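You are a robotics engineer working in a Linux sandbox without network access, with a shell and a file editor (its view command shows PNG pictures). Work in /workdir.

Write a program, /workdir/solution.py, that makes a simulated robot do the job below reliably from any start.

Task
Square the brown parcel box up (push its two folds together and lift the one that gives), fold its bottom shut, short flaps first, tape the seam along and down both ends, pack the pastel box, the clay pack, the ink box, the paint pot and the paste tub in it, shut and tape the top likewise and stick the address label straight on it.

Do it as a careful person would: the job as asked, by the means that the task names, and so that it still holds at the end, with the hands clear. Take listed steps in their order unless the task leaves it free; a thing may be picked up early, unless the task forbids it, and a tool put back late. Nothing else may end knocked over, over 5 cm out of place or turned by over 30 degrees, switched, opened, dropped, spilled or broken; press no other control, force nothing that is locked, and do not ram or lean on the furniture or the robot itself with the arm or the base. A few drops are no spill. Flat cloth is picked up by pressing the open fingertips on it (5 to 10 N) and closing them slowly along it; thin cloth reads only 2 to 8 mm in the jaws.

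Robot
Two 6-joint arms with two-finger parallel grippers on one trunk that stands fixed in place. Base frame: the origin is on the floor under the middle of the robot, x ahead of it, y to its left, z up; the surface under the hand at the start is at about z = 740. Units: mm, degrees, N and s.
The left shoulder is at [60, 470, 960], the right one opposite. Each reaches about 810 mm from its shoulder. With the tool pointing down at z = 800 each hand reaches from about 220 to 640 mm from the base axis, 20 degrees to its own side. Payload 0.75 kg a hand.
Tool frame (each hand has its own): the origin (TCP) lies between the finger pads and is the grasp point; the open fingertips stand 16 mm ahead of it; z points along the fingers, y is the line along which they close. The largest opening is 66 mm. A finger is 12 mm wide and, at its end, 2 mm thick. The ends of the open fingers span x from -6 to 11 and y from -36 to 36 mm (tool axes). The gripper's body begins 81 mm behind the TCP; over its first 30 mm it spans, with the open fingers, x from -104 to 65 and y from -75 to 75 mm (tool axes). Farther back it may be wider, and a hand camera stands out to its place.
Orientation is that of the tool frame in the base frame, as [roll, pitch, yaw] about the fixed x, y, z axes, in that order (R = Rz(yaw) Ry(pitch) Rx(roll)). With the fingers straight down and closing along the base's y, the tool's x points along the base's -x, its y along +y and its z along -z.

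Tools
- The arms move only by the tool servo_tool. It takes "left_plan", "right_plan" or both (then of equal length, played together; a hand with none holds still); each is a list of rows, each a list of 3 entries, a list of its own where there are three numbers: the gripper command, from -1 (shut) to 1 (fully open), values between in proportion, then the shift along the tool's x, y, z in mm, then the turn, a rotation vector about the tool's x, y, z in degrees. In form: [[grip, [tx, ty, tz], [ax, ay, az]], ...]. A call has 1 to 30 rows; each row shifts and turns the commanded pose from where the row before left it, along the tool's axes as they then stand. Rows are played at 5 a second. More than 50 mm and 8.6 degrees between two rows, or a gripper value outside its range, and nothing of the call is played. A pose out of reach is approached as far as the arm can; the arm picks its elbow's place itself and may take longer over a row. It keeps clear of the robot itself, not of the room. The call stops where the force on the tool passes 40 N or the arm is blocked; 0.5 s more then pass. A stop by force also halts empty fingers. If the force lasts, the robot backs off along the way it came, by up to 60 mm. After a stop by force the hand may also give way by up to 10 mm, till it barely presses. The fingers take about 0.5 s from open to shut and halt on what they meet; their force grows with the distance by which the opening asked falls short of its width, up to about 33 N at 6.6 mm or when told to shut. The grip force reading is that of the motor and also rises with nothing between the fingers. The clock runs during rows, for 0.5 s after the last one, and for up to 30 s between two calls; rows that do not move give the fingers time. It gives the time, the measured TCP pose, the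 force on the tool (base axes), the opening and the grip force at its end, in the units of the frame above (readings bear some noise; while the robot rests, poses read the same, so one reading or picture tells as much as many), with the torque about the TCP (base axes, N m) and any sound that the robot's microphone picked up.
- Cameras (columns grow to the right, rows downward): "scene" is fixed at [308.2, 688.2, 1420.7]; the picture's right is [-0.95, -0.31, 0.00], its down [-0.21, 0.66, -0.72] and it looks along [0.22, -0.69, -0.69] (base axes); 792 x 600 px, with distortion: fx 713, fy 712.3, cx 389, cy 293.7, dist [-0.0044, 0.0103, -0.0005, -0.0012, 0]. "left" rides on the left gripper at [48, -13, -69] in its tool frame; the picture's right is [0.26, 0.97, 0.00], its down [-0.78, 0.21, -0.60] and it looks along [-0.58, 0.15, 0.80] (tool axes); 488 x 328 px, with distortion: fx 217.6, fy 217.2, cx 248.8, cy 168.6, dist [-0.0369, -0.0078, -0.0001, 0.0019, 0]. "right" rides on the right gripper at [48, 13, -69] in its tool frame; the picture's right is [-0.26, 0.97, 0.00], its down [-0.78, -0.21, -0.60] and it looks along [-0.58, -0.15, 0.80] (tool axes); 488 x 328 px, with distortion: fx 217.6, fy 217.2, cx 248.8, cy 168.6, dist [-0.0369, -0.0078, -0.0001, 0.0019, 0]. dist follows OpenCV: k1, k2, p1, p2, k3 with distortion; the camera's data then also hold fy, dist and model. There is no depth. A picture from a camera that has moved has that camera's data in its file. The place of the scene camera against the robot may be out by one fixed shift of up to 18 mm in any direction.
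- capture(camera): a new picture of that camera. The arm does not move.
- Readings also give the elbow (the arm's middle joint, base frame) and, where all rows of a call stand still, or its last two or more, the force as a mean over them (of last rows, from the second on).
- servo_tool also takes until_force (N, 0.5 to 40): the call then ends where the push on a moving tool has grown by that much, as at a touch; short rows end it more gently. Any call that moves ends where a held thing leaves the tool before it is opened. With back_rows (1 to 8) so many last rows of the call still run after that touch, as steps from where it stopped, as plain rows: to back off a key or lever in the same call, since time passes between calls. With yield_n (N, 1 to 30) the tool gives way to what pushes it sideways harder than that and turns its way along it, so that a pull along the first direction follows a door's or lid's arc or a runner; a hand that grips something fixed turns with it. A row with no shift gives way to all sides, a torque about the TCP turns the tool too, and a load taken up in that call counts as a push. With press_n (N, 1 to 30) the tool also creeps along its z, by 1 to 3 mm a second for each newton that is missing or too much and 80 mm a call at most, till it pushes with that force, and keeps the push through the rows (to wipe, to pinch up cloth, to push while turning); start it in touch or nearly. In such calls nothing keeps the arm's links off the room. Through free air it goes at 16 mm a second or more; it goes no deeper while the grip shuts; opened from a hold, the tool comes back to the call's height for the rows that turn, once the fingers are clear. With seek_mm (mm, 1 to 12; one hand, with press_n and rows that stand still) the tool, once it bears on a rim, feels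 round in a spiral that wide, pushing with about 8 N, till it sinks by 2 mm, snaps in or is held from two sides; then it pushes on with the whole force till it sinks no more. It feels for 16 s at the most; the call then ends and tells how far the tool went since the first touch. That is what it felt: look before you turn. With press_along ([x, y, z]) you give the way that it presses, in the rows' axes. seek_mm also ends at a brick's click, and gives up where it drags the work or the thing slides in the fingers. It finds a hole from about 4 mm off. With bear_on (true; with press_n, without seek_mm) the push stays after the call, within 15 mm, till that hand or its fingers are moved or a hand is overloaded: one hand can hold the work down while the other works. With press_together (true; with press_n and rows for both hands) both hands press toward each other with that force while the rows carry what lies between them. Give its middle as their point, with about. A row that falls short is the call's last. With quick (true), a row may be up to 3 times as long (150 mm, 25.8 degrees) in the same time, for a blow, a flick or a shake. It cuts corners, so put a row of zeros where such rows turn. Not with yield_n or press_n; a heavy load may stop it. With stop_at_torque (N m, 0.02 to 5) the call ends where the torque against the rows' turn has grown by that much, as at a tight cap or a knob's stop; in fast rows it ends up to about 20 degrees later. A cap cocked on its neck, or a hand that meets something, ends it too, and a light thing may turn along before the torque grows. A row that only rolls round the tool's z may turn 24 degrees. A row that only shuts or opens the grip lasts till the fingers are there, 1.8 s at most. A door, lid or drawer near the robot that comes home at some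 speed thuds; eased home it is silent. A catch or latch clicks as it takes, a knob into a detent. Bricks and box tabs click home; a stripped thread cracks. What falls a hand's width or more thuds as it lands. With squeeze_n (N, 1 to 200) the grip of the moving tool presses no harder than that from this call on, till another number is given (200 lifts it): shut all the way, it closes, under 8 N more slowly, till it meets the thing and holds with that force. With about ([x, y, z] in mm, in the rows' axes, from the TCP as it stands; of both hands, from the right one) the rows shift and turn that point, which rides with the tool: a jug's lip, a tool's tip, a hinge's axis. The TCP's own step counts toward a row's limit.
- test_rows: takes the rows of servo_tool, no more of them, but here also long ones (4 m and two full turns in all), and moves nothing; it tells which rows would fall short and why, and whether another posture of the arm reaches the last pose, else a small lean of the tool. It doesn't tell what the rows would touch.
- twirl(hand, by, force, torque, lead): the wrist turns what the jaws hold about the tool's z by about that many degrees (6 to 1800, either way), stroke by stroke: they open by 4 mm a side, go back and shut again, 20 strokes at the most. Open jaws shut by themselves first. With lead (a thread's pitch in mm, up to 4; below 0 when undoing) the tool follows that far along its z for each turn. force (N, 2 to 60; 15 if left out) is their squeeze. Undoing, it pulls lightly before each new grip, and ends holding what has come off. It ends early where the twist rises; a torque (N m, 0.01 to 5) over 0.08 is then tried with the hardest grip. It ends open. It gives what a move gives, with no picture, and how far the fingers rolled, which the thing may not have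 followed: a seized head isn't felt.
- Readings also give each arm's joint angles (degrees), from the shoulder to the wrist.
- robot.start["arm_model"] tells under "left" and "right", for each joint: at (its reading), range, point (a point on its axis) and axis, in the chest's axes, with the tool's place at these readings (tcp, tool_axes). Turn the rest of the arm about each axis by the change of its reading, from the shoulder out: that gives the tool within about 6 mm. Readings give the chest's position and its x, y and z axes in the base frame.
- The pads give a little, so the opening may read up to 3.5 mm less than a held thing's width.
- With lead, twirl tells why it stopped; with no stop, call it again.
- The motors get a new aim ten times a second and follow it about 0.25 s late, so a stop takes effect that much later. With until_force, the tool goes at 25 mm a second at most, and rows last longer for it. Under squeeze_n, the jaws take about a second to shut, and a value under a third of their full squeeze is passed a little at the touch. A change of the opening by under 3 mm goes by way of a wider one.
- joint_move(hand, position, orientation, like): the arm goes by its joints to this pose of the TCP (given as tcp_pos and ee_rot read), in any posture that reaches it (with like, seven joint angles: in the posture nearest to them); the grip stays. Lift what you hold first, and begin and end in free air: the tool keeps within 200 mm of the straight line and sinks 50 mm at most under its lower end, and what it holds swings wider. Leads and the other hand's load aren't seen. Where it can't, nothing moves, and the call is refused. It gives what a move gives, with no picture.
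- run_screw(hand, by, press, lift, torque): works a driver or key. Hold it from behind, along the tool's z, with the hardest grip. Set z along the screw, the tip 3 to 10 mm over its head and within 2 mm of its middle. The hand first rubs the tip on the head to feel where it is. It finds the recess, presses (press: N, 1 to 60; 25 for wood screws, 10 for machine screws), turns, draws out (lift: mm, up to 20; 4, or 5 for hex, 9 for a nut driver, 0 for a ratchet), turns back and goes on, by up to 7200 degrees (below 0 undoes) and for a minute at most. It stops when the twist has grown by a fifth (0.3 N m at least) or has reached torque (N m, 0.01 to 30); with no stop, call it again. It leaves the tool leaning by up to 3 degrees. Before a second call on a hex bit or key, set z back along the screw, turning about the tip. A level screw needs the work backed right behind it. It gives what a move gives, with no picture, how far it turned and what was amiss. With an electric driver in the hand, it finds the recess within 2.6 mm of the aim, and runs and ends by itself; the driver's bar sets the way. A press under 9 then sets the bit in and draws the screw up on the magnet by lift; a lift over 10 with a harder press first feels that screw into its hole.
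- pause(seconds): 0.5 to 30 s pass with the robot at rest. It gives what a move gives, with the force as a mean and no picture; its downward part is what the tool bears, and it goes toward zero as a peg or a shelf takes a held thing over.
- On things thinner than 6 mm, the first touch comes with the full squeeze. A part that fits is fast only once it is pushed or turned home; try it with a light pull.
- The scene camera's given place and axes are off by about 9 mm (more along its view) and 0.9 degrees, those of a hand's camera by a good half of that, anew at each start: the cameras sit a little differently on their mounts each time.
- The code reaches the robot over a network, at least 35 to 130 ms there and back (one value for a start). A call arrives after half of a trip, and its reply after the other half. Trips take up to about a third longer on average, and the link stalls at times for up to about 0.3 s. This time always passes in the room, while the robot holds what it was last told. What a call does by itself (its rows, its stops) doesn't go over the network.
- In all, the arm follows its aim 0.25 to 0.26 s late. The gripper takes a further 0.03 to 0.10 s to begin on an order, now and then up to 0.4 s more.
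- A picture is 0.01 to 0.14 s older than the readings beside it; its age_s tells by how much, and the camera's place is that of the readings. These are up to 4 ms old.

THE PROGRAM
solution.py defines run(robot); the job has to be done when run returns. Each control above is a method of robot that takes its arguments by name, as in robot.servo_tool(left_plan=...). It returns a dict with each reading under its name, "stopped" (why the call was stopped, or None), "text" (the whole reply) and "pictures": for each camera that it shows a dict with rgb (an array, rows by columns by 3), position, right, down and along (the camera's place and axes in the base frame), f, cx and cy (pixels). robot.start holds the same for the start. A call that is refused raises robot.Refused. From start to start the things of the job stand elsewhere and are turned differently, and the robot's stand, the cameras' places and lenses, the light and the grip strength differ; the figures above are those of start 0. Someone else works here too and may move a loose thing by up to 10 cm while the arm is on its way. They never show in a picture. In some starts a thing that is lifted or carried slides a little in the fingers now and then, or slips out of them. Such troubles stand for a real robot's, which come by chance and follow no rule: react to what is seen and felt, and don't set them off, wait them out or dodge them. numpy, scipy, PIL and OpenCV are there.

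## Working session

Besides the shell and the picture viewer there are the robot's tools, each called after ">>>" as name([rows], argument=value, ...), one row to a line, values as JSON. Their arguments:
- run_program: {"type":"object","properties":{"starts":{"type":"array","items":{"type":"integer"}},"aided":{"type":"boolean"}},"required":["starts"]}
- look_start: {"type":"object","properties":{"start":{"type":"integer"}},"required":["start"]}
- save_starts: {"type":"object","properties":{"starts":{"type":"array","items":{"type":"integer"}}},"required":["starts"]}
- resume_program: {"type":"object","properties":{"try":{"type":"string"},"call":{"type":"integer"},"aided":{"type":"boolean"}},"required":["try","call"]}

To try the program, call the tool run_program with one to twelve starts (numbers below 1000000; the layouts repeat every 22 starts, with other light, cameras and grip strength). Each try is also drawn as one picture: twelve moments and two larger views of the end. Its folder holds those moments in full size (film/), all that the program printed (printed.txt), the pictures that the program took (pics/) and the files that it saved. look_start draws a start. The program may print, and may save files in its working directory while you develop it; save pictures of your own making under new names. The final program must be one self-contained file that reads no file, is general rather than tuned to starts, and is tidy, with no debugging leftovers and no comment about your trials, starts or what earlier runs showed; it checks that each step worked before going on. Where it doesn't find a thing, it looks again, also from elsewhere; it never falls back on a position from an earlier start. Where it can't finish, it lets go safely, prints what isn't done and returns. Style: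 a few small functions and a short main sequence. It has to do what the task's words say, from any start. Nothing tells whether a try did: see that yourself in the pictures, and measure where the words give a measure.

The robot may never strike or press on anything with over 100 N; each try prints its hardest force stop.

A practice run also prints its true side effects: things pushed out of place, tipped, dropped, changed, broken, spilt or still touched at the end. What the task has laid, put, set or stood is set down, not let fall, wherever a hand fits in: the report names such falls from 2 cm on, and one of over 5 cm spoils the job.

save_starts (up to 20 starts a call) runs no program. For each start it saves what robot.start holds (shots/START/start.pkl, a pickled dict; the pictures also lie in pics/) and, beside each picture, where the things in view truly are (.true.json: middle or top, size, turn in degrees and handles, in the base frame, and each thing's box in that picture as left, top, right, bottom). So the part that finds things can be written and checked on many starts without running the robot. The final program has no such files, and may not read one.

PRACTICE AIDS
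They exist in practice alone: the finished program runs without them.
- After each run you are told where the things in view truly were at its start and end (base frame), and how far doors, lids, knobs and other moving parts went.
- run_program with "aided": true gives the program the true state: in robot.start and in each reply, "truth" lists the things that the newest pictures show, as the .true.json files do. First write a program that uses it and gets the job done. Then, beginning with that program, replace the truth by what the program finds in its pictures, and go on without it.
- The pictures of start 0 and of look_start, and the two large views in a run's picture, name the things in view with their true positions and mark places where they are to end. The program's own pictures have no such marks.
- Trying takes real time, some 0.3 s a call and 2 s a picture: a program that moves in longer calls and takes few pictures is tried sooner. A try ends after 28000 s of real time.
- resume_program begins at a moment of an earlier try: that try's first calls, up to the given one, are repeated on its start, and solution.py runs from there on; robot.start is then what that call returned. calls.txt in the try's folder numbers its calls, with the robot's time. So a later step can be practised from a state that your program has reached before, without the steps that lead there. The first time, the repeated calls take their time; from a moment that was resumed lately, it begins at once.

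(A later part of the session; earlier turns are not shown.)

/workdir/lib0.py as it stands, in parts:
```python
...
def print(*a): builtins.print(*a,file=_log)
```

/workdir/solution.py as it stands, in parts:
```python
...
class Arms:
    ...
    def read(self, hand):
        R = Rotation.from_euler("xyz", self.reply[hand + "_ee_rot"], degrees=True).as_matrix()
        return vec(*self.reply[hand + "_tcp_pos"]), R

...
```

>>> run_program(starts=[100,101,102,103,104,105,106,107,108,109])

```text
start 100: the program ran to its end; ended at 1143 s after 592 calls; force stops 0; side effects: none; picture: runs/104_start100/film.png
truly, at the start (base frame, mm): brown parcel box middle [500.0, -75.0, 742.0], turned -86.0 degrees; pastel box middle [510.0, 388.0, 757.0], turned 9.0 degrees; brown parcel box inside top [460.0, -77.0, 823.0], turned -86.0 degrees; clay pack middle [477.0, 302.0, 760.0], turned 9.0 degrees; ink box middle [484.0, 222.0, 773.0], turned 9.0 degrees; paint pot middle [581.0, 318.0, 769.0], turned 99.0 degrees; paste tub middle [578.0, 236.0, 764.0], turned 99.0 degrees; address label middle [682.0, -255.0, 815.0], turned -83.0 degrees; brown parcel box front bottom flap middle [414.0, -81.0, 742.0], turned to 0.0 degrees (shut 90.0, open 0.0); brown parcel box left bottom flap middle [416.0, -50.0, 748.0], turned to 0.0 degrees (shut 90.0, open 0.0); brown parcel box back bottom flap middle [425.0, -240.0, 751.0], turned to 0.0 degrees (shut 90.0, open 0.0); brown parcel box right bottom flap middle [431.0, -270.0, 745.0], turned to -0.0 degrees (shut 90.0, open 0.0); brown parcel box left wall middle [498.0, -45.0, 748.0], turned to 2.0 degrees (shut 90.0, open 0.0); goods tray middle [522.0, 309.0, 745.0], turned 9.0 degrees; brown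 parcel box back wall middle [511.0, -234.0, 751.0], turned to 178.0 degrees (shut 90.0, open 0.0); brown parcel box left top flap middle [580.0, -39.0, 748.0], turned to 0.0 degrees (shut 90.0, open 0.0)
truly, at the end (base frame, mm): brown parcel box middle [402.0, 122.0, 787.0], turned -6.0 degrees; address label middle [397.0, 1.0, 835.0], turned -96.0 degrees; red tape gun middle [463.0, -422.0, 769.0], turned 16.0 degrees; brown parcel box front top flap middle [397.0, 81.0, 833.0], turned to 90.1 degrees (shut 90.0, open 0.0); brown parcel box left top flap middle [323.0, 49.0, 829.0], turned to 89.8 degrees (shut 90.0, open 0.0); goods tray middle [522.0, 309.0, 745.0], turned 9.0 degrees; brown parcel box left wall middle [283.0, 53.0, 787.0], turned to 89.0 degrees (shut 90.0, open 0.0); label feeder middle [708.0, -252.0, 777.0], turned -83.0 degrees; brown parcel box right top flap middle [465.0, 32.0, 829.0], turned to 89.8 degrees (shut 90.0, open 0.0); brown parcel box back top flap middle [391.0, -1.0, 833.0], turned to 90.1 degrees (shut 90.0, open 0.0); teal t-shirt middle [674.0, -670.0, 775.0]; brown parcel box back wall middle [386.0, -41.0, 787.0], turned to 91.0 degrees (shut 90.0, open 0.0); brown parcel box right wall middle [505.0, 28.0, 787.0], turned to 89.0 degrees (shut 90.0, open 0.0)
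truly, parts that move: brown parcel box front bottom flap turns from 90 (shut) to 0 (open) degrees: 0 at the start, -5.1 to 90.3 on the way, 90 at the end; brown parcel box left bottom flap turns from 90 (shut) to 0 (open) degrees: 0 at the start, 0 to 112.3 on the way, 89.7 at the end; brown parcel box back bottom flap turns from 90 (shut) to 0 (open) degrees: 0 at the start, -10.9 to 90.3 on the way, 90 at the end; brown parcel box right bottom flap turns from 90 (shut) to 0 (open) degrees: -0 at the start, -1.6 to 108.2 on the way, 89.7 at the end; brown parcel box left wall turns from 90 (shut) to 0 (open) degrees: 2 at the start, 2 to 122.6 on the way, 89 at the end; brown parcel box back wall turns from 90 (shut) to 0 (open) degrees: 178 at the start, 57.4 to 178 on the way, 91 at the end; brown parcel box left top flap turns from 90 (shut) to 0 (open) degrees: 0 at the start, -0.8 to 108 on the way, 89.8 at the end; brown parcel box right top flap turns from 90 (shut) to 0 (open) degrees: -0 at the start, -0 to 110.1 on the way, 89.8 at the end
Letting go to look again: the paste tub is no longer where it was.
Letting go to look again: the short flaps do not give.
The parcel is packed, taped and labelled.

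start 101: the program ran to its end; ended at 1173 s after 655 calls; force stops 0; side effects: none; picture: runs/104_start101/film.png
truly, at the start (base frame, mm): brown parcel box middle [465.0, -25.0, 742.0], turned -90.0 degrees; pastel box middle [453.0, 247.0, 757.0], turned 123.0 degrees; brown parcel box inside top [425.0, -25.0, 823.0], turned -90.0 degrees; clay pack middle [544.0, 252.0, 760.0], turned 123.0 degrees; ink box middle [614.0, 291.0, 773.0], turned 123.0 degrees; paint pot middle [488.0, 341.0, 769.0], turned -147.0 degrees; paste tub middle [563.0, 371.0, 764.0], turned -147.0 degrees; address label middle [679.0, -180.0, 815.0], turned -90.0 degrees; goods tray middle [520.0, 290.0, 745.0], turned 123.0 degrees; brown parcel box left bottom flap middle [383.0, 5.0, 748.0], turned to 0.0 degrees (shut 90.0, open 0.0); brown parcel box front bottom flap middle [379.0, -25.0, 742.0], turned to 0.0 degrees (shut 90.0, open 0.0); brown parcel box back bottom flap middle [379.0, -185.0, 751.0], turned to 0.0 degrees (shut 90.0, open 0.0); brown parcel box left wall middle [465.0, 5.0, 748.0], turned to 2.0 degrees (shut 90.0, open 0.0); brown parcel box right bottom flap middle [383.0, -215.0, 745.0], turned to -0.0 degrees (shut 90.0, open 0.0); brown parcel box back wall middle [465.0, -185.0, 751.0], turned to 178.0 degrees (shut 90.0, open 0.0); brown parcel box right wall middle [465.0, -215.0, 745.0], turned to 2.0 degrees (shut 90.0, open 0.0)
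truly, at the end (base frame, mm): brown parcel box middle [405.0, 121.0, 787.0], turned -6.0 degrees; address label middle [396.0, -1.0, 835.0], turned -96.0 degrees; red tape gun middle [497.0, -392.0, 769.0], turned 1.0 degrees; brown parcel box front top flap middle [400.0, 81.0, 833.0], turned to 90.1 degrees (shut 90.0, open 0.0); brown parcel box left top flap middle [325.0, 48.0, 829.0], turned to 89.8 degrees (shut 90.0, open 0.0); goods tray middle [520.0, 290.0, 745.0], turned 122.0 degrees; teal t-shirt middle [674.0, -620.0, 775.0]; brown parcel box left wall middle [285.0, 52.0, 787.0], turned to 89.7 degrees (shut 90.0, open 0.0); label feeder middle [705.0, -180.0, 777.0], turned -90.0 degrees; brown parcel box right top flap middle [467.0, 32.0, 829.0], turned to 89.8 degrees (shut 90.0, open 0.0); brown parcel box back top flap middle [392.0, -1.0, 833.0], turned to 90.1 degrees (shut 90.0, open 0.0); brown parcel box back wall middle [387.0, -41.0, 787.0], turned to 90.3 degrees (shut 90.0, open 0.0); brown parcel box right wall middle [507.0, 27.0, 787.0], turned to 89.7 degrees (shut 90.0, open 0.0)
truly, parts that move: brown parcel box left bottom flap turns from 90 (shut) to 0 (open) degrees: 0 at the start, 0 to 105.1 on the way, 89.7 at the end; brown parcel box front bottom flap turns from 90 (shut) to 0 (open) degrees: 0 at the start, -3.6 to 90.3 on the way, 90 at the end; brown parcel box back bottom flap turns from 90 (shut) to 0 (open) degrees: 0 at the start, -10.4 to 90.3 on the way, 90 at the end; brown parcel box left wall turns from 90 (shut) to 0 (open) degrees: 2 at the start, 2 to 124.1 on the way, 89.7 at the end; brown parcel box right bottom flap turns from 90 (shut) to 0 (open) degrees: -0 at the start, -0.8 to 116.4 on the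 way, 89.7 at the end; brown parcel box back wall turns from 90 (shut) to 0 (open) degrees: 178 at the start, 55.9 to 178 on the way, 90.3 at the end; brown parcel box right wall turns from 90 (shut) to 0 (open) degrees: 2 at the start, 2 to 124.1 on the way, 89.7 at the end; brown parcel box right top flap turns from 90 (shut) to 0 (open) degrees: -0 at the start, -0 to 110.3 on the way, 89.8 at the end
Letting go to look again: the paint pot is no longer where it was.
Letting go to look again: the paste tub does not reach the floor of the box.
Letting go to look again: stopped in row 8 (left hand): the held thing left the tool; the commanded pose is now the measured one.
The parcel is packed, taped and labelled.

start 102: the program ran to its end; ended at 959 s after 517 calls; force stops 0; side effects: none; picture: runs/104_start102/film.png
truly, at the start (base frame, mm): brown parcel box middle [465.0, 25.0, 742.0], turned -90.0 degrees; pastel box middle [519.0, 267.0, 757.0], turned 114.0 degrees; brown parcel box inside top [425.0, 25.0, 823.0], turned -90.0 degrees; clay pack middle [610.0, 259.0, 760.0], turned 114.0 degrees; ink box middle [685.0, 287.0, 773.0], turned 114.0 degrees; paint pot middle [568.0, 355.0, 769.0], turned -156.0 degrees; paste tub middle [647.0, 374.0, 764.0], turned -156.0 degrees; address label middle [679.0, -130.0, 815.0], turned -90.0 degrees; brown parcel box front bottom flap middle [379.0, 25.0, 742.0], turned to 0.0 degrees (shut 90.0, open 0.0); brown parcel box back bottom flap middle [379.0, -135.0, 751.0], turned to 0.0 degrees (shut 90.0, open 0.0); brown parcel box left bottom flap middle [383.0, 55.0, 748.0], turned to 0.0 degrees (shut 90.0, open 0.0); brown parcel box back wall middle [465.0, -135.0, 751.0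], turned to 178.0 degrees (shut 90.0, open 0.0); brown parcel box left wall middle [465.0, 55.0, 748.0], turned to 2.0 degrees (shut 90.0, open 0.0); brown parcel box left top flap middle [547.0, 55.0, 748.0], turned to 0.0 degrees (shut 90.0, open 0.0); brown parcel box front top flap middle [551.0, 25.0, 742.0], turned to 0.0 degrees (shut 90.0, open 0.0); brown parcel box back top flap middle [551.0, -135.0, 751.0], turned to 0.0 degrees (shut 90.0, open 0.0)
truly, at the end (base frame, mm): brown parcel box middle [404.0, 117.0, 787.0], turned -6.0 degrees; address label middle [400.0, -5.0, 835.0], turned -96.0 degrees; red tape gun middle [496.0, -342.0, 769.0], turned 0.0 degrees; brown parcel box front top flap middle [400.0, 76.0, 833.0], turned to 90.1 degrees (shut 90.0, open 0.0); brown parcel box back wall middle [389.0, -46.0, 787.0], turned to 90.6 degrees (shut 90.0, open 0.0); brown parcel box left top flap middle [326.0, 43.0, 829.0], turned to 89.8 degrees (shut 90.0, open 0.0); brown parcel box back top flap middle [393.0, -6.0, 833.0], turned to 90.1 degrees (shut 90.0, open 0.0); teal t-shirt middle [674.0, -570.0, 775.0]; brown parcel box left wall middle [285.0, 46.0, 787.0], turned to 89.4 degrees (shut 90.0, open 0.0); label feeder middle [705.0, -130.0, 777.0], turned -90.0 degrees; brown parcel box right top flap middle [467.0, 27.0, 829.0], turned to 89.8 degrees (shut 90.0, open 0.0); brown parcel box front bottom flap middle [400.0, 76.0, 742.0], turned to 90.0 degrees (shut 90.0, open 0.0); goods tray middle [592.0, 300.0, 745.0], turned 114.0 degrees; brown parcel box right wall middle [508.0, 23.0, 787.0], turned to 89.4 degrees (shut 90.0, open 0.0)
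truly, parts that move: brown parcel box front bottom flap turns from 90 (shut) to 0 (open) degrees: 0 at the start, -4.2 to 90.3 on the way, 90 at the end; brown parcel box back bottom flap turns from 90 (shut) to 0 (open) degrees: 0 at the start, -10.3 to 90.3 on the way, 90 at the end; brown parcel box left bottom flap turns from 90 (shut) to 0 (open) degrees: 0 at the start, 0 to 115.9 on the way, 89.7 at the end; brown parcel box back wall turns from 90 (shut) to 0 (open) degrees: 178 at the start, 56.6 to 178 on the way, 90.6 at the end; brown parcel box left wall turns from 90 (shut) to 0 (open) degrees: 2 at the start, 2 to 123.4 on the way, 89.4 at the end; brown parcel box left top flap turns from 90 (shut) to 0 (open) degrees: 0 at the start, -1 to 109.1 on the way, 89.8 at the end; brown parcel box front top flap turns from 90 (shut) to 0 (open) degrees: 0 at the start, -2.7 to 90.3 on the way, 90.1 at the end; brown parcel box back top flap turns from 90 (shut) to 0 (open) degrees: 0 at the start, -4 to 90.3 on the way, 90.1 at the end
The parcel is packed, taped and labelled.

start 103: the program ran to its end; ended at 1081 s after 571 calls; force stops 0; side effects: none; picture: runs/104_start103/film.png
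truly, at the start (base frame, mm): brown parcel box middle [493.0, -125.0, 742.0], turned -102.0 degrees; pastel box middle [418.0, 248.0, 757.0], turned 154.0 degrees; brown parcel box inside top [454.0, -117.0, 823.0], turned -102.0 degrees; clay pack middle [493.0, 301.0, 760.0], turned 154.0 degrees; ink box middle [532.0, 371.0, 773.0], turned 154.0 degrees; paint pot middle [398.0, 347.0, 769.0], turned -116.0 degrees; paste tub middle [446.0, 412.0, 764.0], turned -116.0 degrees; address label middle [684.0, -272.0, 815.0], turned -108.0 degrees; brown parcel box left bottom flap middle [419.0, -78.0, 748.0], turned to 0.0 degrees (shut 90.0, open 0.0); goods tray middle [452.0, 321.0, 745.0], turned 154.0 degrees; brown parcel box front bottom flap middle [409.0, -107.0, 742.0], turned to 0.0 degrees (shut 90.0, open 0.0); brown parcel box back bottom flap middle [375.0, -263.0, 751.0], turned to 0.0 degrees (shut 90.0, open 0.0); brown parcel box left wall middle [500.0, -96.0, 748.0], turned to 2.0 degrees (shut 90.0, open 0.0); brown parcel box right bottom flap middle [372.0, -293.0, 745.0], turned to -0.0 degrees (shut 90.0, open 0.0); brown parcel box back wall middle [459.0, -281.0, 751.0], turned to 178.0 degrees (shut 90.0, open 0.0); brown parcel box right wall middle [452.0, -311.0, 745.0], turned to 2.0 degrees (shut 90.0, open 0.0)
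truly, at the end (base frame, mm): brown parcel box middle [401.0, 121.0, 787.0], turned -6.0 degrees; address label middle [401.0, -1.0, 835.0], turned -97.0 degrees; red tape gun middle [480.0, -484.0, 769.0], turned 2.0 degrees; goods tray middle [452.0, 321.0, 745.0], turned 154.0 degrees; brown parcel box front top flap middle [397.0, 81.0, 833.0], turned to 90.1 degrees (shut 90.0, open 0.0); brown parcel box left top flap middle [323.0, 48.0, 829.0], turned to 89.8 degrees (shut 90.0, open 0.0); teal t-shirt middle [674.0, -670.0, 775.0]; brown parcel box left wall middle [283.0, 52.0, 787.0], turned to 88.8 degrees (shut 90.0, open 0.0); brown parcel box right top flap middle [465.0, 32.0, 829.0], turned to 89.8 degrees (shut 90.0, open 0.0); label feeder middle [709.0, -280.0, 777.0], turned -108.0 degrees; brown parcel box back top flap middle [391.0, -1.0, 833.0], turned to 90.0 degrees (shut 90.0, open 0.0); brown parcel box right wall middle [505.0, 28.0, 787.0], turned to 88.8 degrees (shut 90.0, open 0.0)
truly, parts that move: brown parcel box left bottom flap turns from 90 (shut) to 0 (open) degrees: 0 at the start, 0 to 114.9 on the way, 89.7 at the end; brown parcel box front bottom flap turns from 90 (shut) to 0 (open) degrees: 0 at the start, -4.5 to 90.3 on the way, 90 at the end; brown parcel box back bottom flap turns from 90 (shut) to 0 (open) degrees: 0 at the start, -10.4 to 90.3 on the way, 90 at the end; brown parcel box left wall turns from 90 (shut) to 0 (open) degrees: 2 at the start, 2 to 123.5 on the way, 88.8 at the end; brown parcel box right bottom flap turns from 90 (shut) to 0 (open) degrees: -0 at the start, -1.5 to 109.2 on the way, 89.7 at the end; brown parcel box back wall turns from 90 (shut) to 0 (open) degrees: 178 at the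 start, 56.5 to 178 on the way, 91.2 at the end; brown parcel box right wall turns from 90 (shut) to 0 (open) degrees: 2 at the start, 2 to 123.5 on the way, 88.8 at the end; brown parcel box right top flap turns from 90 (shut) to 0 (open) degrees: -0 at the start, -0 to 109.1 on the way, 89.8 at the end
The parcel is packed, taped and labelled.

start 104: the program ran to its end; ended at 1104 s after 601 calls; force stops 0; side effects: none; picture: runs/104_start104/film.png
truly, at the start (base frame, mm): brown parcel box middle [465.0, -25.0, 742.0], turned -90.0 degrees; pastel box middle [394.0, 222.0, 757.0], turned 172.0 degrees; brown parcel box inside top [425.0, -25.0, 823.0], turned -90.0 degrees; clay pack middle [450.0, 295.0, 760.0], turned 172.0 degrees; ink box middle [465.0, 374.0, 773.0], turned 172.0 degrees; paint pot middle [346.0, 309.0, 769.0], turned -98.0 degrees; paste tub middle [371.0, 386.0, 764.0], turned -98.0 degrees; address label middle [679.0, -180.0, 815.0], turned -90.0 degrees; brown parcel box left bottom flap middle [383.0, 5.0, 748.0], turned to 0.0 degrees (shut 90.0, open 0.0); brown parcel box front bottom flap middle [379.0, -25.0, 742.0], turned to 0.0 degrees (shut 90.0, open 0.0); brown parcel box back bottom flap middle [379.0, -185.0, 751.0], turned to 0.0 degrees (shut 90.0, open 0.0); brown parcel box left wall middle [465.0, 5.0, 748.0], turned to 2.0 degrees (shut 90.0, open 0.0); brown parcel box right bottom flap middle [383.0, -215.0, 745.0], turned to -0.0 degrees (shut 90.0, open 0.0); brown parcel box back wall middle [465.0, -185.0, 751.0], turned to 178.0 degrees (shut 90.0, open 0.0); brown parcel box right wall middle [465.0, -215.0, 745.0], turned to 2.0 degrees (shut 90.0, open 0.0); brown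 parcel box left top flap middle [547.0, 5.0, 748.0], turned to 0.0 degrees (shut 90.0, open 0.0)
truly, at the end (base frame, mm): brown parcel box middle [405.0, 121.0, 787.0], turned -7.0 degrees; address label middle [395.0, -1.0, 835.0], turned -98.0 degrees; red tape gun middle [497.0, -388.0, 769.0], turned -1.0 degrees; goods tray middle [405.0, 301.0, 745.0], turned 172.0 degrees; brown parcel box front top flap middle [400.0, 80.0, 833.0], turned to 90.1 degrees (shut 90.0, open 0.0); brown parcel box left top flap middle [325.0, 49.0, 829.0], turned to 89.9 degrees (shut 90.0, open 0.0); teal t-shirt middle [674.0, -620.0, 775.0]; brown parcel box left wall middle [284.0, 54.0, 787.0], turned to 89.3 degrees (shut 90.0, open 0.0); label feeder middle [705.0, -180.0, 777.0], turned -90.0 degrees; brown parcel box right top flap middle [466.0, 30.0, 829.0], turned to 89.9 degrees (shut 90.0, open 0.0); brown parcel box back wall middle [386.0, -42.0, 787.0], turned to 90.7 degrees (shut 90.0, open 0.0); brown parcel box back top flap middle [391.0, -1.0, 833.0], turned to 90.0 degrees (shut 90.0, open 0.0); brown parcel box right wall middle [506.0, 25.0, 787.0], turned to 89.3 degrees (shut 90.0, open 0.0)
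truly, parts that move: brown parcel box left bottom flap turns from 90 (shut) to 0 (open) degrees: 0 at the start, 0 to 114.4 on the way, 89.7 at the end; brown parcel box front bottom flap turns from 90 (shut) to 0 (open) degrees: 0 at the start, -4.7 to 90.3 on the way, 90 at the end; brown parcel box back bottom flap turns from 90 (shut) to 0 (open) degrees: 0 at the start, -11.7 to 90.3 on the way, 90 at the end; brown parcel box left wall turns from 90 (shut) to 0 (open) degrees: 2 at the start, 2 to 123.8 on the way, 89.3 at the end; brown parcel box right bottom flap turns from 90 (shut) to 0 (open) degrees: -0 at the start, -1.5 to 108.4 on the way, 89.7 at the end; brown parcel box back wall turns from 90 (shut) to 0 (open) degrees: 178 at the start, 56.2 to 178 on the way, 90.7 at the end; brown parcel box right wall turns from 90 (shut) to 0 (open) degrees: 2 at the start, 2 to 123.8 on the way, 89.3 at the end; brown parcel box left top flap turns from 90 (shut) to 0 (open) degrees: 0 at the start, -0.1 to 107.8 on the way, 89.9 at the end
Letting go to look again: stopped in row 4 (left hand): the held thing left the tool; the commanded pose is now the measured one.
The parcel is packed, taped and labelled.

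start 105: the program ran to its end; ended at 992 s after 541 calls; force stops 0; side effects: none; picture: runs/104_start105/film.png
truly, at the start (base frame, mm): brown parcel box middle [421.0, -75.0, 742.0], turned -108.0 degrees; pastel box middle [516.0, 298.0, 757.0], turned -80.0 degrees; brown parcel box inside top [384.0, -63.0, 823.0], turned -108.0 degrees; clay pack middle [429.0, 328.0, 760.0], turned -80.0 degrees; ink box middle [349.0, 320.0, 773.0], turned -80.0 degrees; paint pot middle [447.0, 225.0, 769.0], turned 10.0 degrees; paste tub middle [366.0, 226.0, 764.0], turned 10.0 degrees; address label middle [623.0, -315.0, 815.0], turned -120.0 degrees; brown parcel box back bottom flap middle [290.0, -201.0, 751.0], turned to 0.0 degrees (shut 90.0, open 0.0); brown parcel box front bottom flap middle [339.0, -48.0, 742.0], turned to 0.0 degrees (shut 90.0, open 0.0); brown parcel box back wall middle [372.0, -227.0, 751.0], turned to 178.0 degrees (shut 90.0, open 0.0); brown parcel box left bottom flap middle [352.0, -21.0, 748.0], turned to 0.0 degrees (shut 90.0, open 0.0); goods tray middle [437.0, 284.0, 745.0], turned -80.0 degrees; brown parcel box right bottom flap middle [284.0, -230.0, 745.0], turned to -0.0 degrees (shut 90.0, open 0.0); brown parcel box left wall middle [431.0, -46.0, 748.0], turned to 2.0 degrees (shut 90.0, open 0.0); brown parcel box right wall middle [363.0, -256.0, 745.0], turned to 2.0 degrees (shut 90.0, open 0.0)
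truly, at the end (base frame, mm): brown parcel box middle [401.0, 125.0, 787.0], turned -6.0 degrees; address label middle [392.0, 4.0, 835.0], turned -96.0 degrees; red tape gun middle [445.0, -501.0, 769.0], turned -15.0 degrees; goods tray middle [437.0, 284.0, 745.0], turned -80.0 degrees; brown parcel box front top flap middle [397.0, 85.0, 833.0], turned to 90.1 degrees (shut 90.0, open 0.0); brown parcel box left top flap middle [323.0, 52.0, 829.0], turned to 89.8 degrees (shut 90.0, open 0.0); label feeder middle [646.0, -328.0, 777.0], turned -120.0 degrees; teal t-shirt middle [624.0, -720.0, 775.0]; brown parcel box left wall middle [282.0, 56.0, 787.0], turned to 89.0 degrees (shut 90.0, open 0.0); brown parcel box right top flap middle [464.0, 35.0, 829.0], turned to 89.8 degrees (shut 90.0, open 0.0); brown parcel box back top flap middle [390.0, 3.0, 833.0], turned to 90.0 degrees (shut 90.0, open 0.0); brown parcel box right wall middle [505.0, 31.0, 787.0], turned to 89.0 degrees (shut 90.0, open 0.0)
truly, parts that move: brown parcel box back bottom flap turns from 90 (shut) to 0 (open) degrees: 0 at the start, -10.8 to 90.3 on the way, 90 at the end; brown parcel box front bottom flap turns from 90 (shut) to 0 (open) degrees: 0 at the start, -4.1 to 90.3 on the way, 90 at the end; brown parcel box back wall turns from 90 (shut) to 0 (open) degrees: 178 at the start, 55.9 to 178 on the way, 91 at the end; brown parcel box left bottom flap turns from 90 (shut) to 0 (open) degrees: 0 at the start, -0.1 to 114.2 on the way, 89.7 at the end; brown parcel box right bottom flap turns from 90 (shut) to 0 (open) degrees: -0 at the start, -0.2 to 108.5 on the way, 89.7 at the end; brown parcel box left wall turns from 90 (shut) to 0 (open) degrees: 2 at the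 start, 2 to 124.1 on the way, 89 at the end; brown parcel box right wall turns from 90 (shut) to 0 (open) degrees: 2 at the start, 2 to 124.1 on the way, 89 at the end; brown parcel box right top flap turns from 90 (shut) to 0 (open) degrees: -0 at the start, -0 to 110.7 on the way, 89.8 at the end
The parcel is packed, taped and labelled.

start 106: the program ran to its end; ended at 1075 s after 591 calls; force stops 0; side effects: none; picture: runs/104_start106/film.png
truly, at the start (base frame, mm): brown parcel box middle [451.0, -59.0, 742.0], turned -93.0 degrees; pastel box middle [621.0, 242.0, 757.0], turned -120.0 degrees; brown parcel box inside top [412.0, -56.0, 823.0], turned -93.0 degrees; clay pack middle [575.0, 321.0, 760.0], turned -120.0 degrees; ink box middle [508.0, 365.0, 773.0], turned -120.0 degrees; paint pot middle [522.0, 230.0, 769.0], turned -30.0 degrees; paste tub middle [460.0, 283.0, 764.0], turned -30.0 degrees; address label middle [694.0, -255.0, 815.0], turned -102.0 degrees; brown parcel box back bottom flap middle [356.0, -213.0, 751.0], turned to 0.0 degrees (shut 90.0, open 0.0); brown parcel box front bottom flap middle [365.0, -54.0, 742.0], turned to 0.0 degrees (shut 90.0, open 0.0); brown parcel box left bottom flap middle [371.0, -24.0, 748.0], turned to 0.0 degrees (shut 90.0, open 0.0); brown parcel box right bottom flap middle [358.0, -243.0, 745.0], turned to -0.0 degrees (shut 90.0, open 0.0); brown parcel box back wall middle [442.0, -218.0, 751.0], turned to 178.0 degrees (shut 90.0, open 0.0); goods tray middle [552.0, 282.0, 745.0], turned -120.0 degrees; brown parcel box left wall middle [453.0, -29.0, 748.0], turned to 2.0 degrees (shut 90.0, open 0.0); brown parcel box right wall middle [440.0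, -249.0, 745.0], turned to 2.0 degrees (shut 90.0, open 0.0)
truly, at the end (base frame, mm): brown parcel box middle [403.0, 125.0, 787.0], turned -6.0 degrees; address label middle [397.0, 4.0, 835.0], turned -96.0 degrees; red tape gun middle [498.0, -473.0, 769.0], turned 8.0 degrees; brown parcel box front top flap middle [399.0, 84.0, 833.0], turned to 90.1 degrees (shut 90.0, open 0.0); brown parcel box left top flap middle [325.0, 50.0, 829.0], turned to 89.9 degrees (shut 90.0, open 0.0); teal t-shirt middle [674.0, -670.0, 775.0]; brown parcel box left wall middle [284.0, 54.0, 787.0], turned to 89.5 degrees (shut 90.0, open 0.0); goods tray middle [552.0, 282.0, 745.0], turned -120.0 degrees; brown parcel box right top flap middle [466.0, 36.0, 829.0], turned to 89.9 degrees (shut 90.0, open 0.0); brown parcel box back top flap middle [392.0, 2.0, 833.0], turned to 90.0 degrees (shut 90.0, open 0.0); label feeder middle [720.0, -260.0, 777.0], turned -102.0 degrees; brown parcel box right wall middle [507.0, 32.0, 787.0], turned to 89.5 degrees (shut 90.0, open 0.0)
truly, parts that move: brown parcel box back bottom flap turns from 90 (shut) to 0 (open) degrees: 0 at the start, -10.8 to 90.3 on the way, 90 at the end; brown parcel box front bottom flap turns from 90 (shut) to 0 (open) degrees: 0 at the start, -4.8 to 90.3 on the way, 90 at the end; brown parcel box left bottom flap turns from 90 (shut) to 0 (open) degrees: 0 at the start, 0 to 112.6 on the way, 89.7 at the end; brown parcel box right bottom flap turns from 90 (shut) to 0 (open) degrees: -0 at the start, -0.8 to 109 on the way, 89.7 at the end; brown parcel box back wall turns from 90 (shut) to 0 (open) degrees: 178 at the start, 56.4 to 178 on the way, 90.5 at the end; brown parcel box left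 wall turns from 90 (shut) to 0 (open) degrees: 2 at the start, 2 to 123.6 on the way, 89.5 at the end; brown parcel box right wall turns from 90 (shut) to 0 (open) degrees: 2 at the start, 2 to 123.6 on the way, 89.5 at the end; brown parcel box right top flap turns from 90 (shut) to 0 (open) degrees: -0 at the start, -0 to 110.5 on the way, 89.9 at the end
Letting go to look again: I cannot find the ink box.
The parcel is packed, taped and labelled.

start 107: the program ran to its end; ended at 1275 s after 698 calls; force stops 0; side effects: none; picture: runs/104_start107/film.png
truly, at the start (base frame, mm): brown parcel box middle [502.0, -69.0, 742.0], turned -89.0 degrees; pastel box middle [452.0, 281.0, 757.0], turned 121.0 degrees; brown parcel box inside top [463.0, -69.0, 823.0], turned -89.0 degrees; clay pack middle [544.0, 283.0, 760.0], turned 121.0 degrees; ink box middle [615.0, 320.0, 773.0], turned 121.0 degrees; paint pot middle [491.0, 374.0, 769.0], turned -149.0 degrees; paste tub middle [567.0, 401.0, 764.0], turned -149.0 degrees; address label middle [679.0, -230.0, 815.0], turned -90.0 degrees; brown parcel box front bottom flap middle [416.0, -70.0, 742.0], turned to 0.0 degrees (shut 90.0, open 0.0); brown parcel box left bottom flap middle [420.0, -39.0, 748.0], turned to 0.0 degrees (shut 90.0, open 0.0); brown parcel box back bottom flap middle [418.0, -229.0, 751.0], turned to 0.0 degrees (shut 90.0, open 0.0); brown parcel box left wall middle [502.0, -38.0, 748.0], turned to 2.0 degrees (shut 90.0, open 0.0); brown parcel box right bottom flap middle [422.0, -260.0, 745.0], turned to -0.0 degrees (shut 90.0, open 0.0); brown parcel box back wall middle [504.0, -228.0, 751.0], turned to 178.0 degrees (shut 90.0, open 0.0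); brown parcel box right wall middle [505.0, -259.0, 745.0], turned to 2.0 degrees (shut 90.0, open 0.0); brown parcel box left top flap middle [584.0, -37.0, 748.0], turned to 0.0 degrees (shut 90.0, open 0.0)
truly, at the end (base frame, mm): brown parcel box middle [403.0, 119.0, 787.0], turned -6.0 degrees; address label middle [395.0, -2.0, 835.0], turned -96.0 degrees; red tape gun middle [503.0, -443.0, 769.0], turned -7.0 degrees; brown parcel box front top flap middle [398.0, 79.0, 833.0], turned to 90.2 degrees (shut 90.0, open 0.0); brown parcel box left top flap middle [324.0, 45.0, 829.0], turned to 89.9 degrees (shut 90.0, open 0.0); goods tray middle [521.0, 322.0, 745.0], turned 121.0 degrees; teal t-shirt middle [674.0, -670.0, 775.0]; brown parcel box left wall middle [284.0, 49.0, 787.0], turned to 89.3 degrees (shut 90.0, open 0.0); label feeder middle [705.0, -230.0, 777.0], turned -90.0 degrees; brown parcel box right top flap middle [466.0, 30.0, 829.0], turned to 89.9 degrees (shut 90.0, open 0.0); brown parcel box back top flap middle [391.0, -3.0, 833.0], turned to 90.0 degrees (shut 90.0, open 0.0); brown parcel box right wall middle [506.0, 26.0, 787.0], turned to 89.3 degrees (shut 90.0, open 0.0); brown parcel box back wall middle [387.0, -44.0, 787.0], turned to 90.7 degrees (shut 90.0, open 0.0); brown parcel box back bottom flap middle [391.0, -3.0, 742.0], turned to 90.0 degrees (shut 90.0, open 0.0)
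truly, parts that move: brown parcel box front bottom flap turns from 90 (shut) to 0 (open) degrees: 0 at the start, -3.9 to 90.3 on the way, 90 at the end; brown parcel box left bottom flap turns from 90 (shut) to 0 (open) degrees: 0 at the start, 0 to 115.1 on the way, 89.7 at the end; brown parcel box back bottom flap turns from 90 (shut) to 0 (open) degrees: 0 at the start, -9.4 to 90.3 on the way, 90 at the end; brown parcel box left wall turns from 90 (shut) to 0 (open) degrees: 2 at the start, 2 to 123.9 on the way, 89.3 at the end; brown parcel box right bottom flap turns from 90 (shut) to 0 (open) degrees: -0 at the start, -1.5 to 108.6 on the way, 89.7 at the end; brown parcel box back wall turns from 90 (shut) to 0 (open) degrees: 178 at the start, 56.1 to 178 on the way, 90.7 at the end; brown parcel box right wall turns from 90 (shut) to 0 (open) degrees: 2 at the start, 2 to 123.9 on the way, 89.3 at the end; brown parcel box left top flap turns from 90 (shut) to 0 (open) degrees: 0 at the start, -0.8 to 108.5 on the way, 89.9 at the end
Letting go to look again: the tape did not sound like one piece.
The parcel is packed, taped and labelled.

start 108: the program ran to its end; ended at 1412 s after 782 calls; force stops 0; side effects: none; picture: runs/104_start108/film.png
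truly, at the start (base frame, mm): brown parcel box middle [456.0, 25.0, 742.0], turned -101.0 degrees; pastel box middle [408.0, 384.0, 757.0], turned 18.0 degrees; brown parcel box inside top [418.0, 33.0, 823.0], turned -101.0 degrees; clay pack middle [389.0, 294.0, 760.0], turned 18.0 degrees; ink box middle [409.0, 216.0, 773.0], turned 18.0 degrees; paint pot middle [490.0, 325.0, 769.0], turned 108.0 degrees; paste tub middle [499.0, 245.0, 764.0], turned 108.0 degrees; address label middle [687.0, -177.0, 815.0], turned -62.0 degrees; brown parcel box back bottom flap middle [341.0, -115.0, 751.0], turned to 0.0 degrees (shut 90.0, open 0.0); goods tray middle [432.0, 307.0, 745.0], turned 18.0 degrees; brown parcel box right bottom flap middle [339.0, -146.0, 745.0], turned to -0.0 degrees (shut 90.0, open 0.0); brown parcel box back wall middle [426.0, -132.0, 751.0], turned to 178.0 degrees (shut 90.0, open 0.0); brown parcel box front bottom flap middle [372.0, 42.0, 742.0], turned to 0.0 degrees (shut 90.0, open 0.0); brown parcel box right wall middle [420.0, -162.0, 745.0], turned to 2.0 degrees (shut 90.0, open 0.0); brown parcel box left bottom flap middle [381.0, 70.0, 748.0], turned to 0.0 degrees (shut 90.0, open 0.0); brown parcel box left wall middle [462.0, 55.0, 748.0], turned to 2.0 degrees (shut 90.0, open 0.0)
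truly, at the end (base frame, mm): brown parcel box middle [448.0, 8.0, 787.0], turned -32.0 degrees; address label middle [687.0, -177.0, 815.0], turned -62.0 degrees; brown parcel box left top flap middle [345.0, -24.0, 829.0], turned to 90.0 degrees (shut 90.0, open 0.0); brown parcel box right top flap middle [466.0, -99.0, 829.0], turned to 90.0 degrees (shut 90.0, open 0.0); brown parcel box left wall middle [310.0, -3.0, 787.0], turned to 89.5 degrees (shut 90.0, open 0.0); brown parcel box right wall middle [500.0, -121.0, 787.0], turned to 89.5 degrees (shut 90.0, open 0.0); red tape gun middle [504.0, -338.0, 769.0], turned 2.0 degrees; brown parcel box back top flap middle [384.0, -97.0, 833.0], turned to 90.0 degrees (shut 90.0, open 0.0); brown parcel box front top flap middle [426.0, -27.0, 833.0], turned to 90.3 degrees (shut 90.0, open 0.0); label feeder middle [710.0, -165.0, 777.0], turned -62.0 degrees; brown parcel box back wall middle [363.0, -132.0, 787.0], turned to 90.5 degrees (shut 90.0, open 0.0); goods tray middle [433.0, 311.0, 745.0], turned 17.0 degrees; teal t-shirt middle [674.0, -570.0, 775.0]
truly, parts that move: brown parcel box back bottom flap turns from 90 (shut) to 0 (open) degrees: 0 at the start, -11.4 to 90.3 on the way, 90 at the end; brown parcel box right bottom flap turns from 90 (shut) to 0 (open) degrees: -0 at the start, -1.5 to 108.4 on the way, 89.7 at the end; brown parcel box back wall turns from 90 (shut) to 0 (open) degrees: 178 at the start, 58 to 178 on the way, 90.5 at the end; brown parcel box front bottom flap turns from 90 (shut) to 0 (open) degrees: 0 at the start, -4.2 to 90.3 on the way, 90 at the end; brown parcel box right wall turns from 90 (shut) to 0 (open) degrees: 2 at the start, 2 to 122 on the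 way, 89.5 at the end; brown parcel box left bottom flap turns from 90 (shut) to 0 (open) degrees: 0 at the start, 0 to 115 on the way, 89.7 at the end; brown parcel box left wall turns from 90 (shut) to 0 (open) degrees: 2 at the start, 2 to 122 on the way, 89.5 at the end; brown parcel box right top flap turns from 90 (shut) to 0 (open) degrees: -0 at the start, -0.1 to 110.4 on the way, 90 at the end
Letting go to look again: the tape did not sound like one piece.
Letting go to look again: the tape did not sound like one piece.
Stopped: the tape does not stick from end to end. Not done: tape the top; stick the label on straight; leave the tape gun as it lay

start 109: the program ran to its end; ended at 697 s after 353 calls; force stops 0; side effects: none; picture: runs/104_start109/film.png
truly, at the start (base frame, mm): brown parcel box middle [496.0, -7.0, 742.0], turned -123.0 degrees; pastel box middle [458.0, 379.0, 757.0], turned 53.0 degrees; brown parcel box inside top [462.0, 15.0, 823.0], turned -123.0 degrees; clay pack middle [494.0, 295.0, 760.0], turned 53.0 degrees; ink box middle [555.0, 242.0, 773.0], turned 53.0 degrees; paint pot middle [558.0, 378.0, 769.0], turned 143.0 degrees; paste tub middle [612.0, 318.0, 764.0], turned 143.0 degrees; address label middle [688.0, -206.0, 815.0], turned -88.0 degrees; brown parcel box back bottom flap middle [337.0, -95.0, 751.0], turned to 0.0 degrees (shut 90.0, open 0.0); brown parcel box right bottom flap middle [324.0, -122.0, 745.0], turned to -0.0 degrees (shut 90.0, open 0.0); brown parcel box back wall middle [409.0, -141.0, 751.0], turned to 178.0 degrees (shut 90.0, open 0.0); goods tray middle [521.0, 331.0, 745.0], turned 53.0 degrees; brown parcel box right wall middle [393.0, -167.0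, 745.0], turned to 2.0 degrees (shut 90.0, open 0.0); brown parcel box front bottom flap middle [423.0, 40.0, 742.0], turned to 0.0 degrees (shut 90.0, open 0.0); brown parcel box left bottom flap middle [443.0, 63.0, 748.0], turned to 0.0 degrees (shut 90.0, open 0.0); brown parcel box back top flap middle [482.0, -188.0, 751.0], turned to 0.0 degrees (shut 90.0, open 0.0)
truly, at the end (base frame, mm): brown parcel box middle [451.0, 7.0, 866.0], turned 148.0 degrees; pastel box middle [458.0, 379.0, 757.0], turned 53.0 degrees; brown parcel box inside top [408.0, -63.0, 906.0], turned 148.0 degrees; clay pack middle [494.0, 295.0, 760.0], turned 53.0 degrees; ink box middle [555.0, 242.0, 773.0], turned 53.0 degrees; paint pot middle [558.0, 378.0, 769.0], turned 143.0 degrees; paste tub middle [612.0, 318.0, 764.0], turned 143.0 degrees; address label middle [688.0, -206.0, 815.0], turned -88.0 degrees; brown parcel box right bottom flap middle [347.0, -26.0, 908.0], turned to 90.0 degrees (shut 90.0, open 0.0); brown parcel box back bottom flap middle [386.0, -98.0, 912.0], turned to 89.8 degrees (shut 90.0, open 0.0); brown parcel box front bottom flap middle [430.0, -28.0, 912.0], turned to 90.3 degrees (shut 90.0, open 0.0); brown parcel box right wall middle [312.0, -4.0, 866.0], turned to 89.7 degrees (shut 90.0, open 0.0); brown parcel box left bottom flap middle [468.0, -100.0, 908.0], turned to 90.0 degrees (shut 90.0, open 0.0); brown parcel box back wall middle [364.0, -132.0, 866.0], turned to 90.3 degrees (shut 90.0, open 0.0); brown parcel box left wall middle [503.0, -122.0, 866.0], turned to 89.7 degrees (shut 90.0, open 0.0); brown parcel box right top flap middle [313.0, -4.0, 784.0], turned to 0.2 degrees (shut 90.0, open 0.0)
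truly, parts that move: brown parcel box back bottom flap turns from 90 (shut) to 0 (open) degrees: 0 at the start, -9.5 to 90.3 on the way, 89.8 at the end; brown parcel box right bottom flap turns from 90 (shut) to 0 (open) degrees: -0 at the start, -1.5 to 108.9 on the way, 90 at the end; brown parcel box back wall turns from 90 (shut) to 0 (open) degrees: 178 at the start, 56.5 to 178 on the way, 90.3 at the end; brown parcel box right wall turns from 90 (shut) to 0 (open) degrees: 2 at the start, 2 to 123.5 on the way, 89.7 at the end; brown parcel box front bottom flap turns from 90 (shut) to 0 (open) degrees: 0 at the start, -4.6 to 90.3 on the way, 90.3 at the end; brown parcel box left bottom flap turns from 90 (shut) to 0 (open) degrees: 0 at the start, 0 to 114.7 on the way, 90 at the end; brown parcel box back top flap turns from 90 (shut) to 0 (open) degrees: 0 at the start, -3.5 to 2.8 on the way, -1.7 at the end; brown parcel box right top flap turns from 90 (shut) to 0 (open) degrees: -0 at the start, -0 to 0.3 on the way, 0.2 at the end
Letting go to look again: stopped in row 13 (right hand): the held thing left the tool; the commanded pose is now the measured one.
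Letting go to look again: I cannot find the tape gun.
Letting go to look again: I cannot find the tape gun.
Letting go to look again: I cannot find the tape gun.
Letting go to look again: I cannot find the tape gun.
Stopped: I cannot get hold of the tape gun. Not done: tape the bottom; turn the box over; pack the goods; slide the packed box to where both hands can shut it; fold the top shut; tape the top; stick the label on straight; leave the tape gun as it lay
```

```bash
cd /workdir; ls runs | tail -15; cat src/*.py | cmp - solution.py && echo same; python -c "import ast;ast.parse(open('solution.py').read());print('ok')"; wc -l solution.py
```

```text
102_start97
103_start51
103_start61
103_start69
103_start89
104_start100
104_start101
104_start102
104_start103
104_start104
104_start105
104_start106
104_start107
104_start108
104_start109
same
ok
1897 solution.py
```

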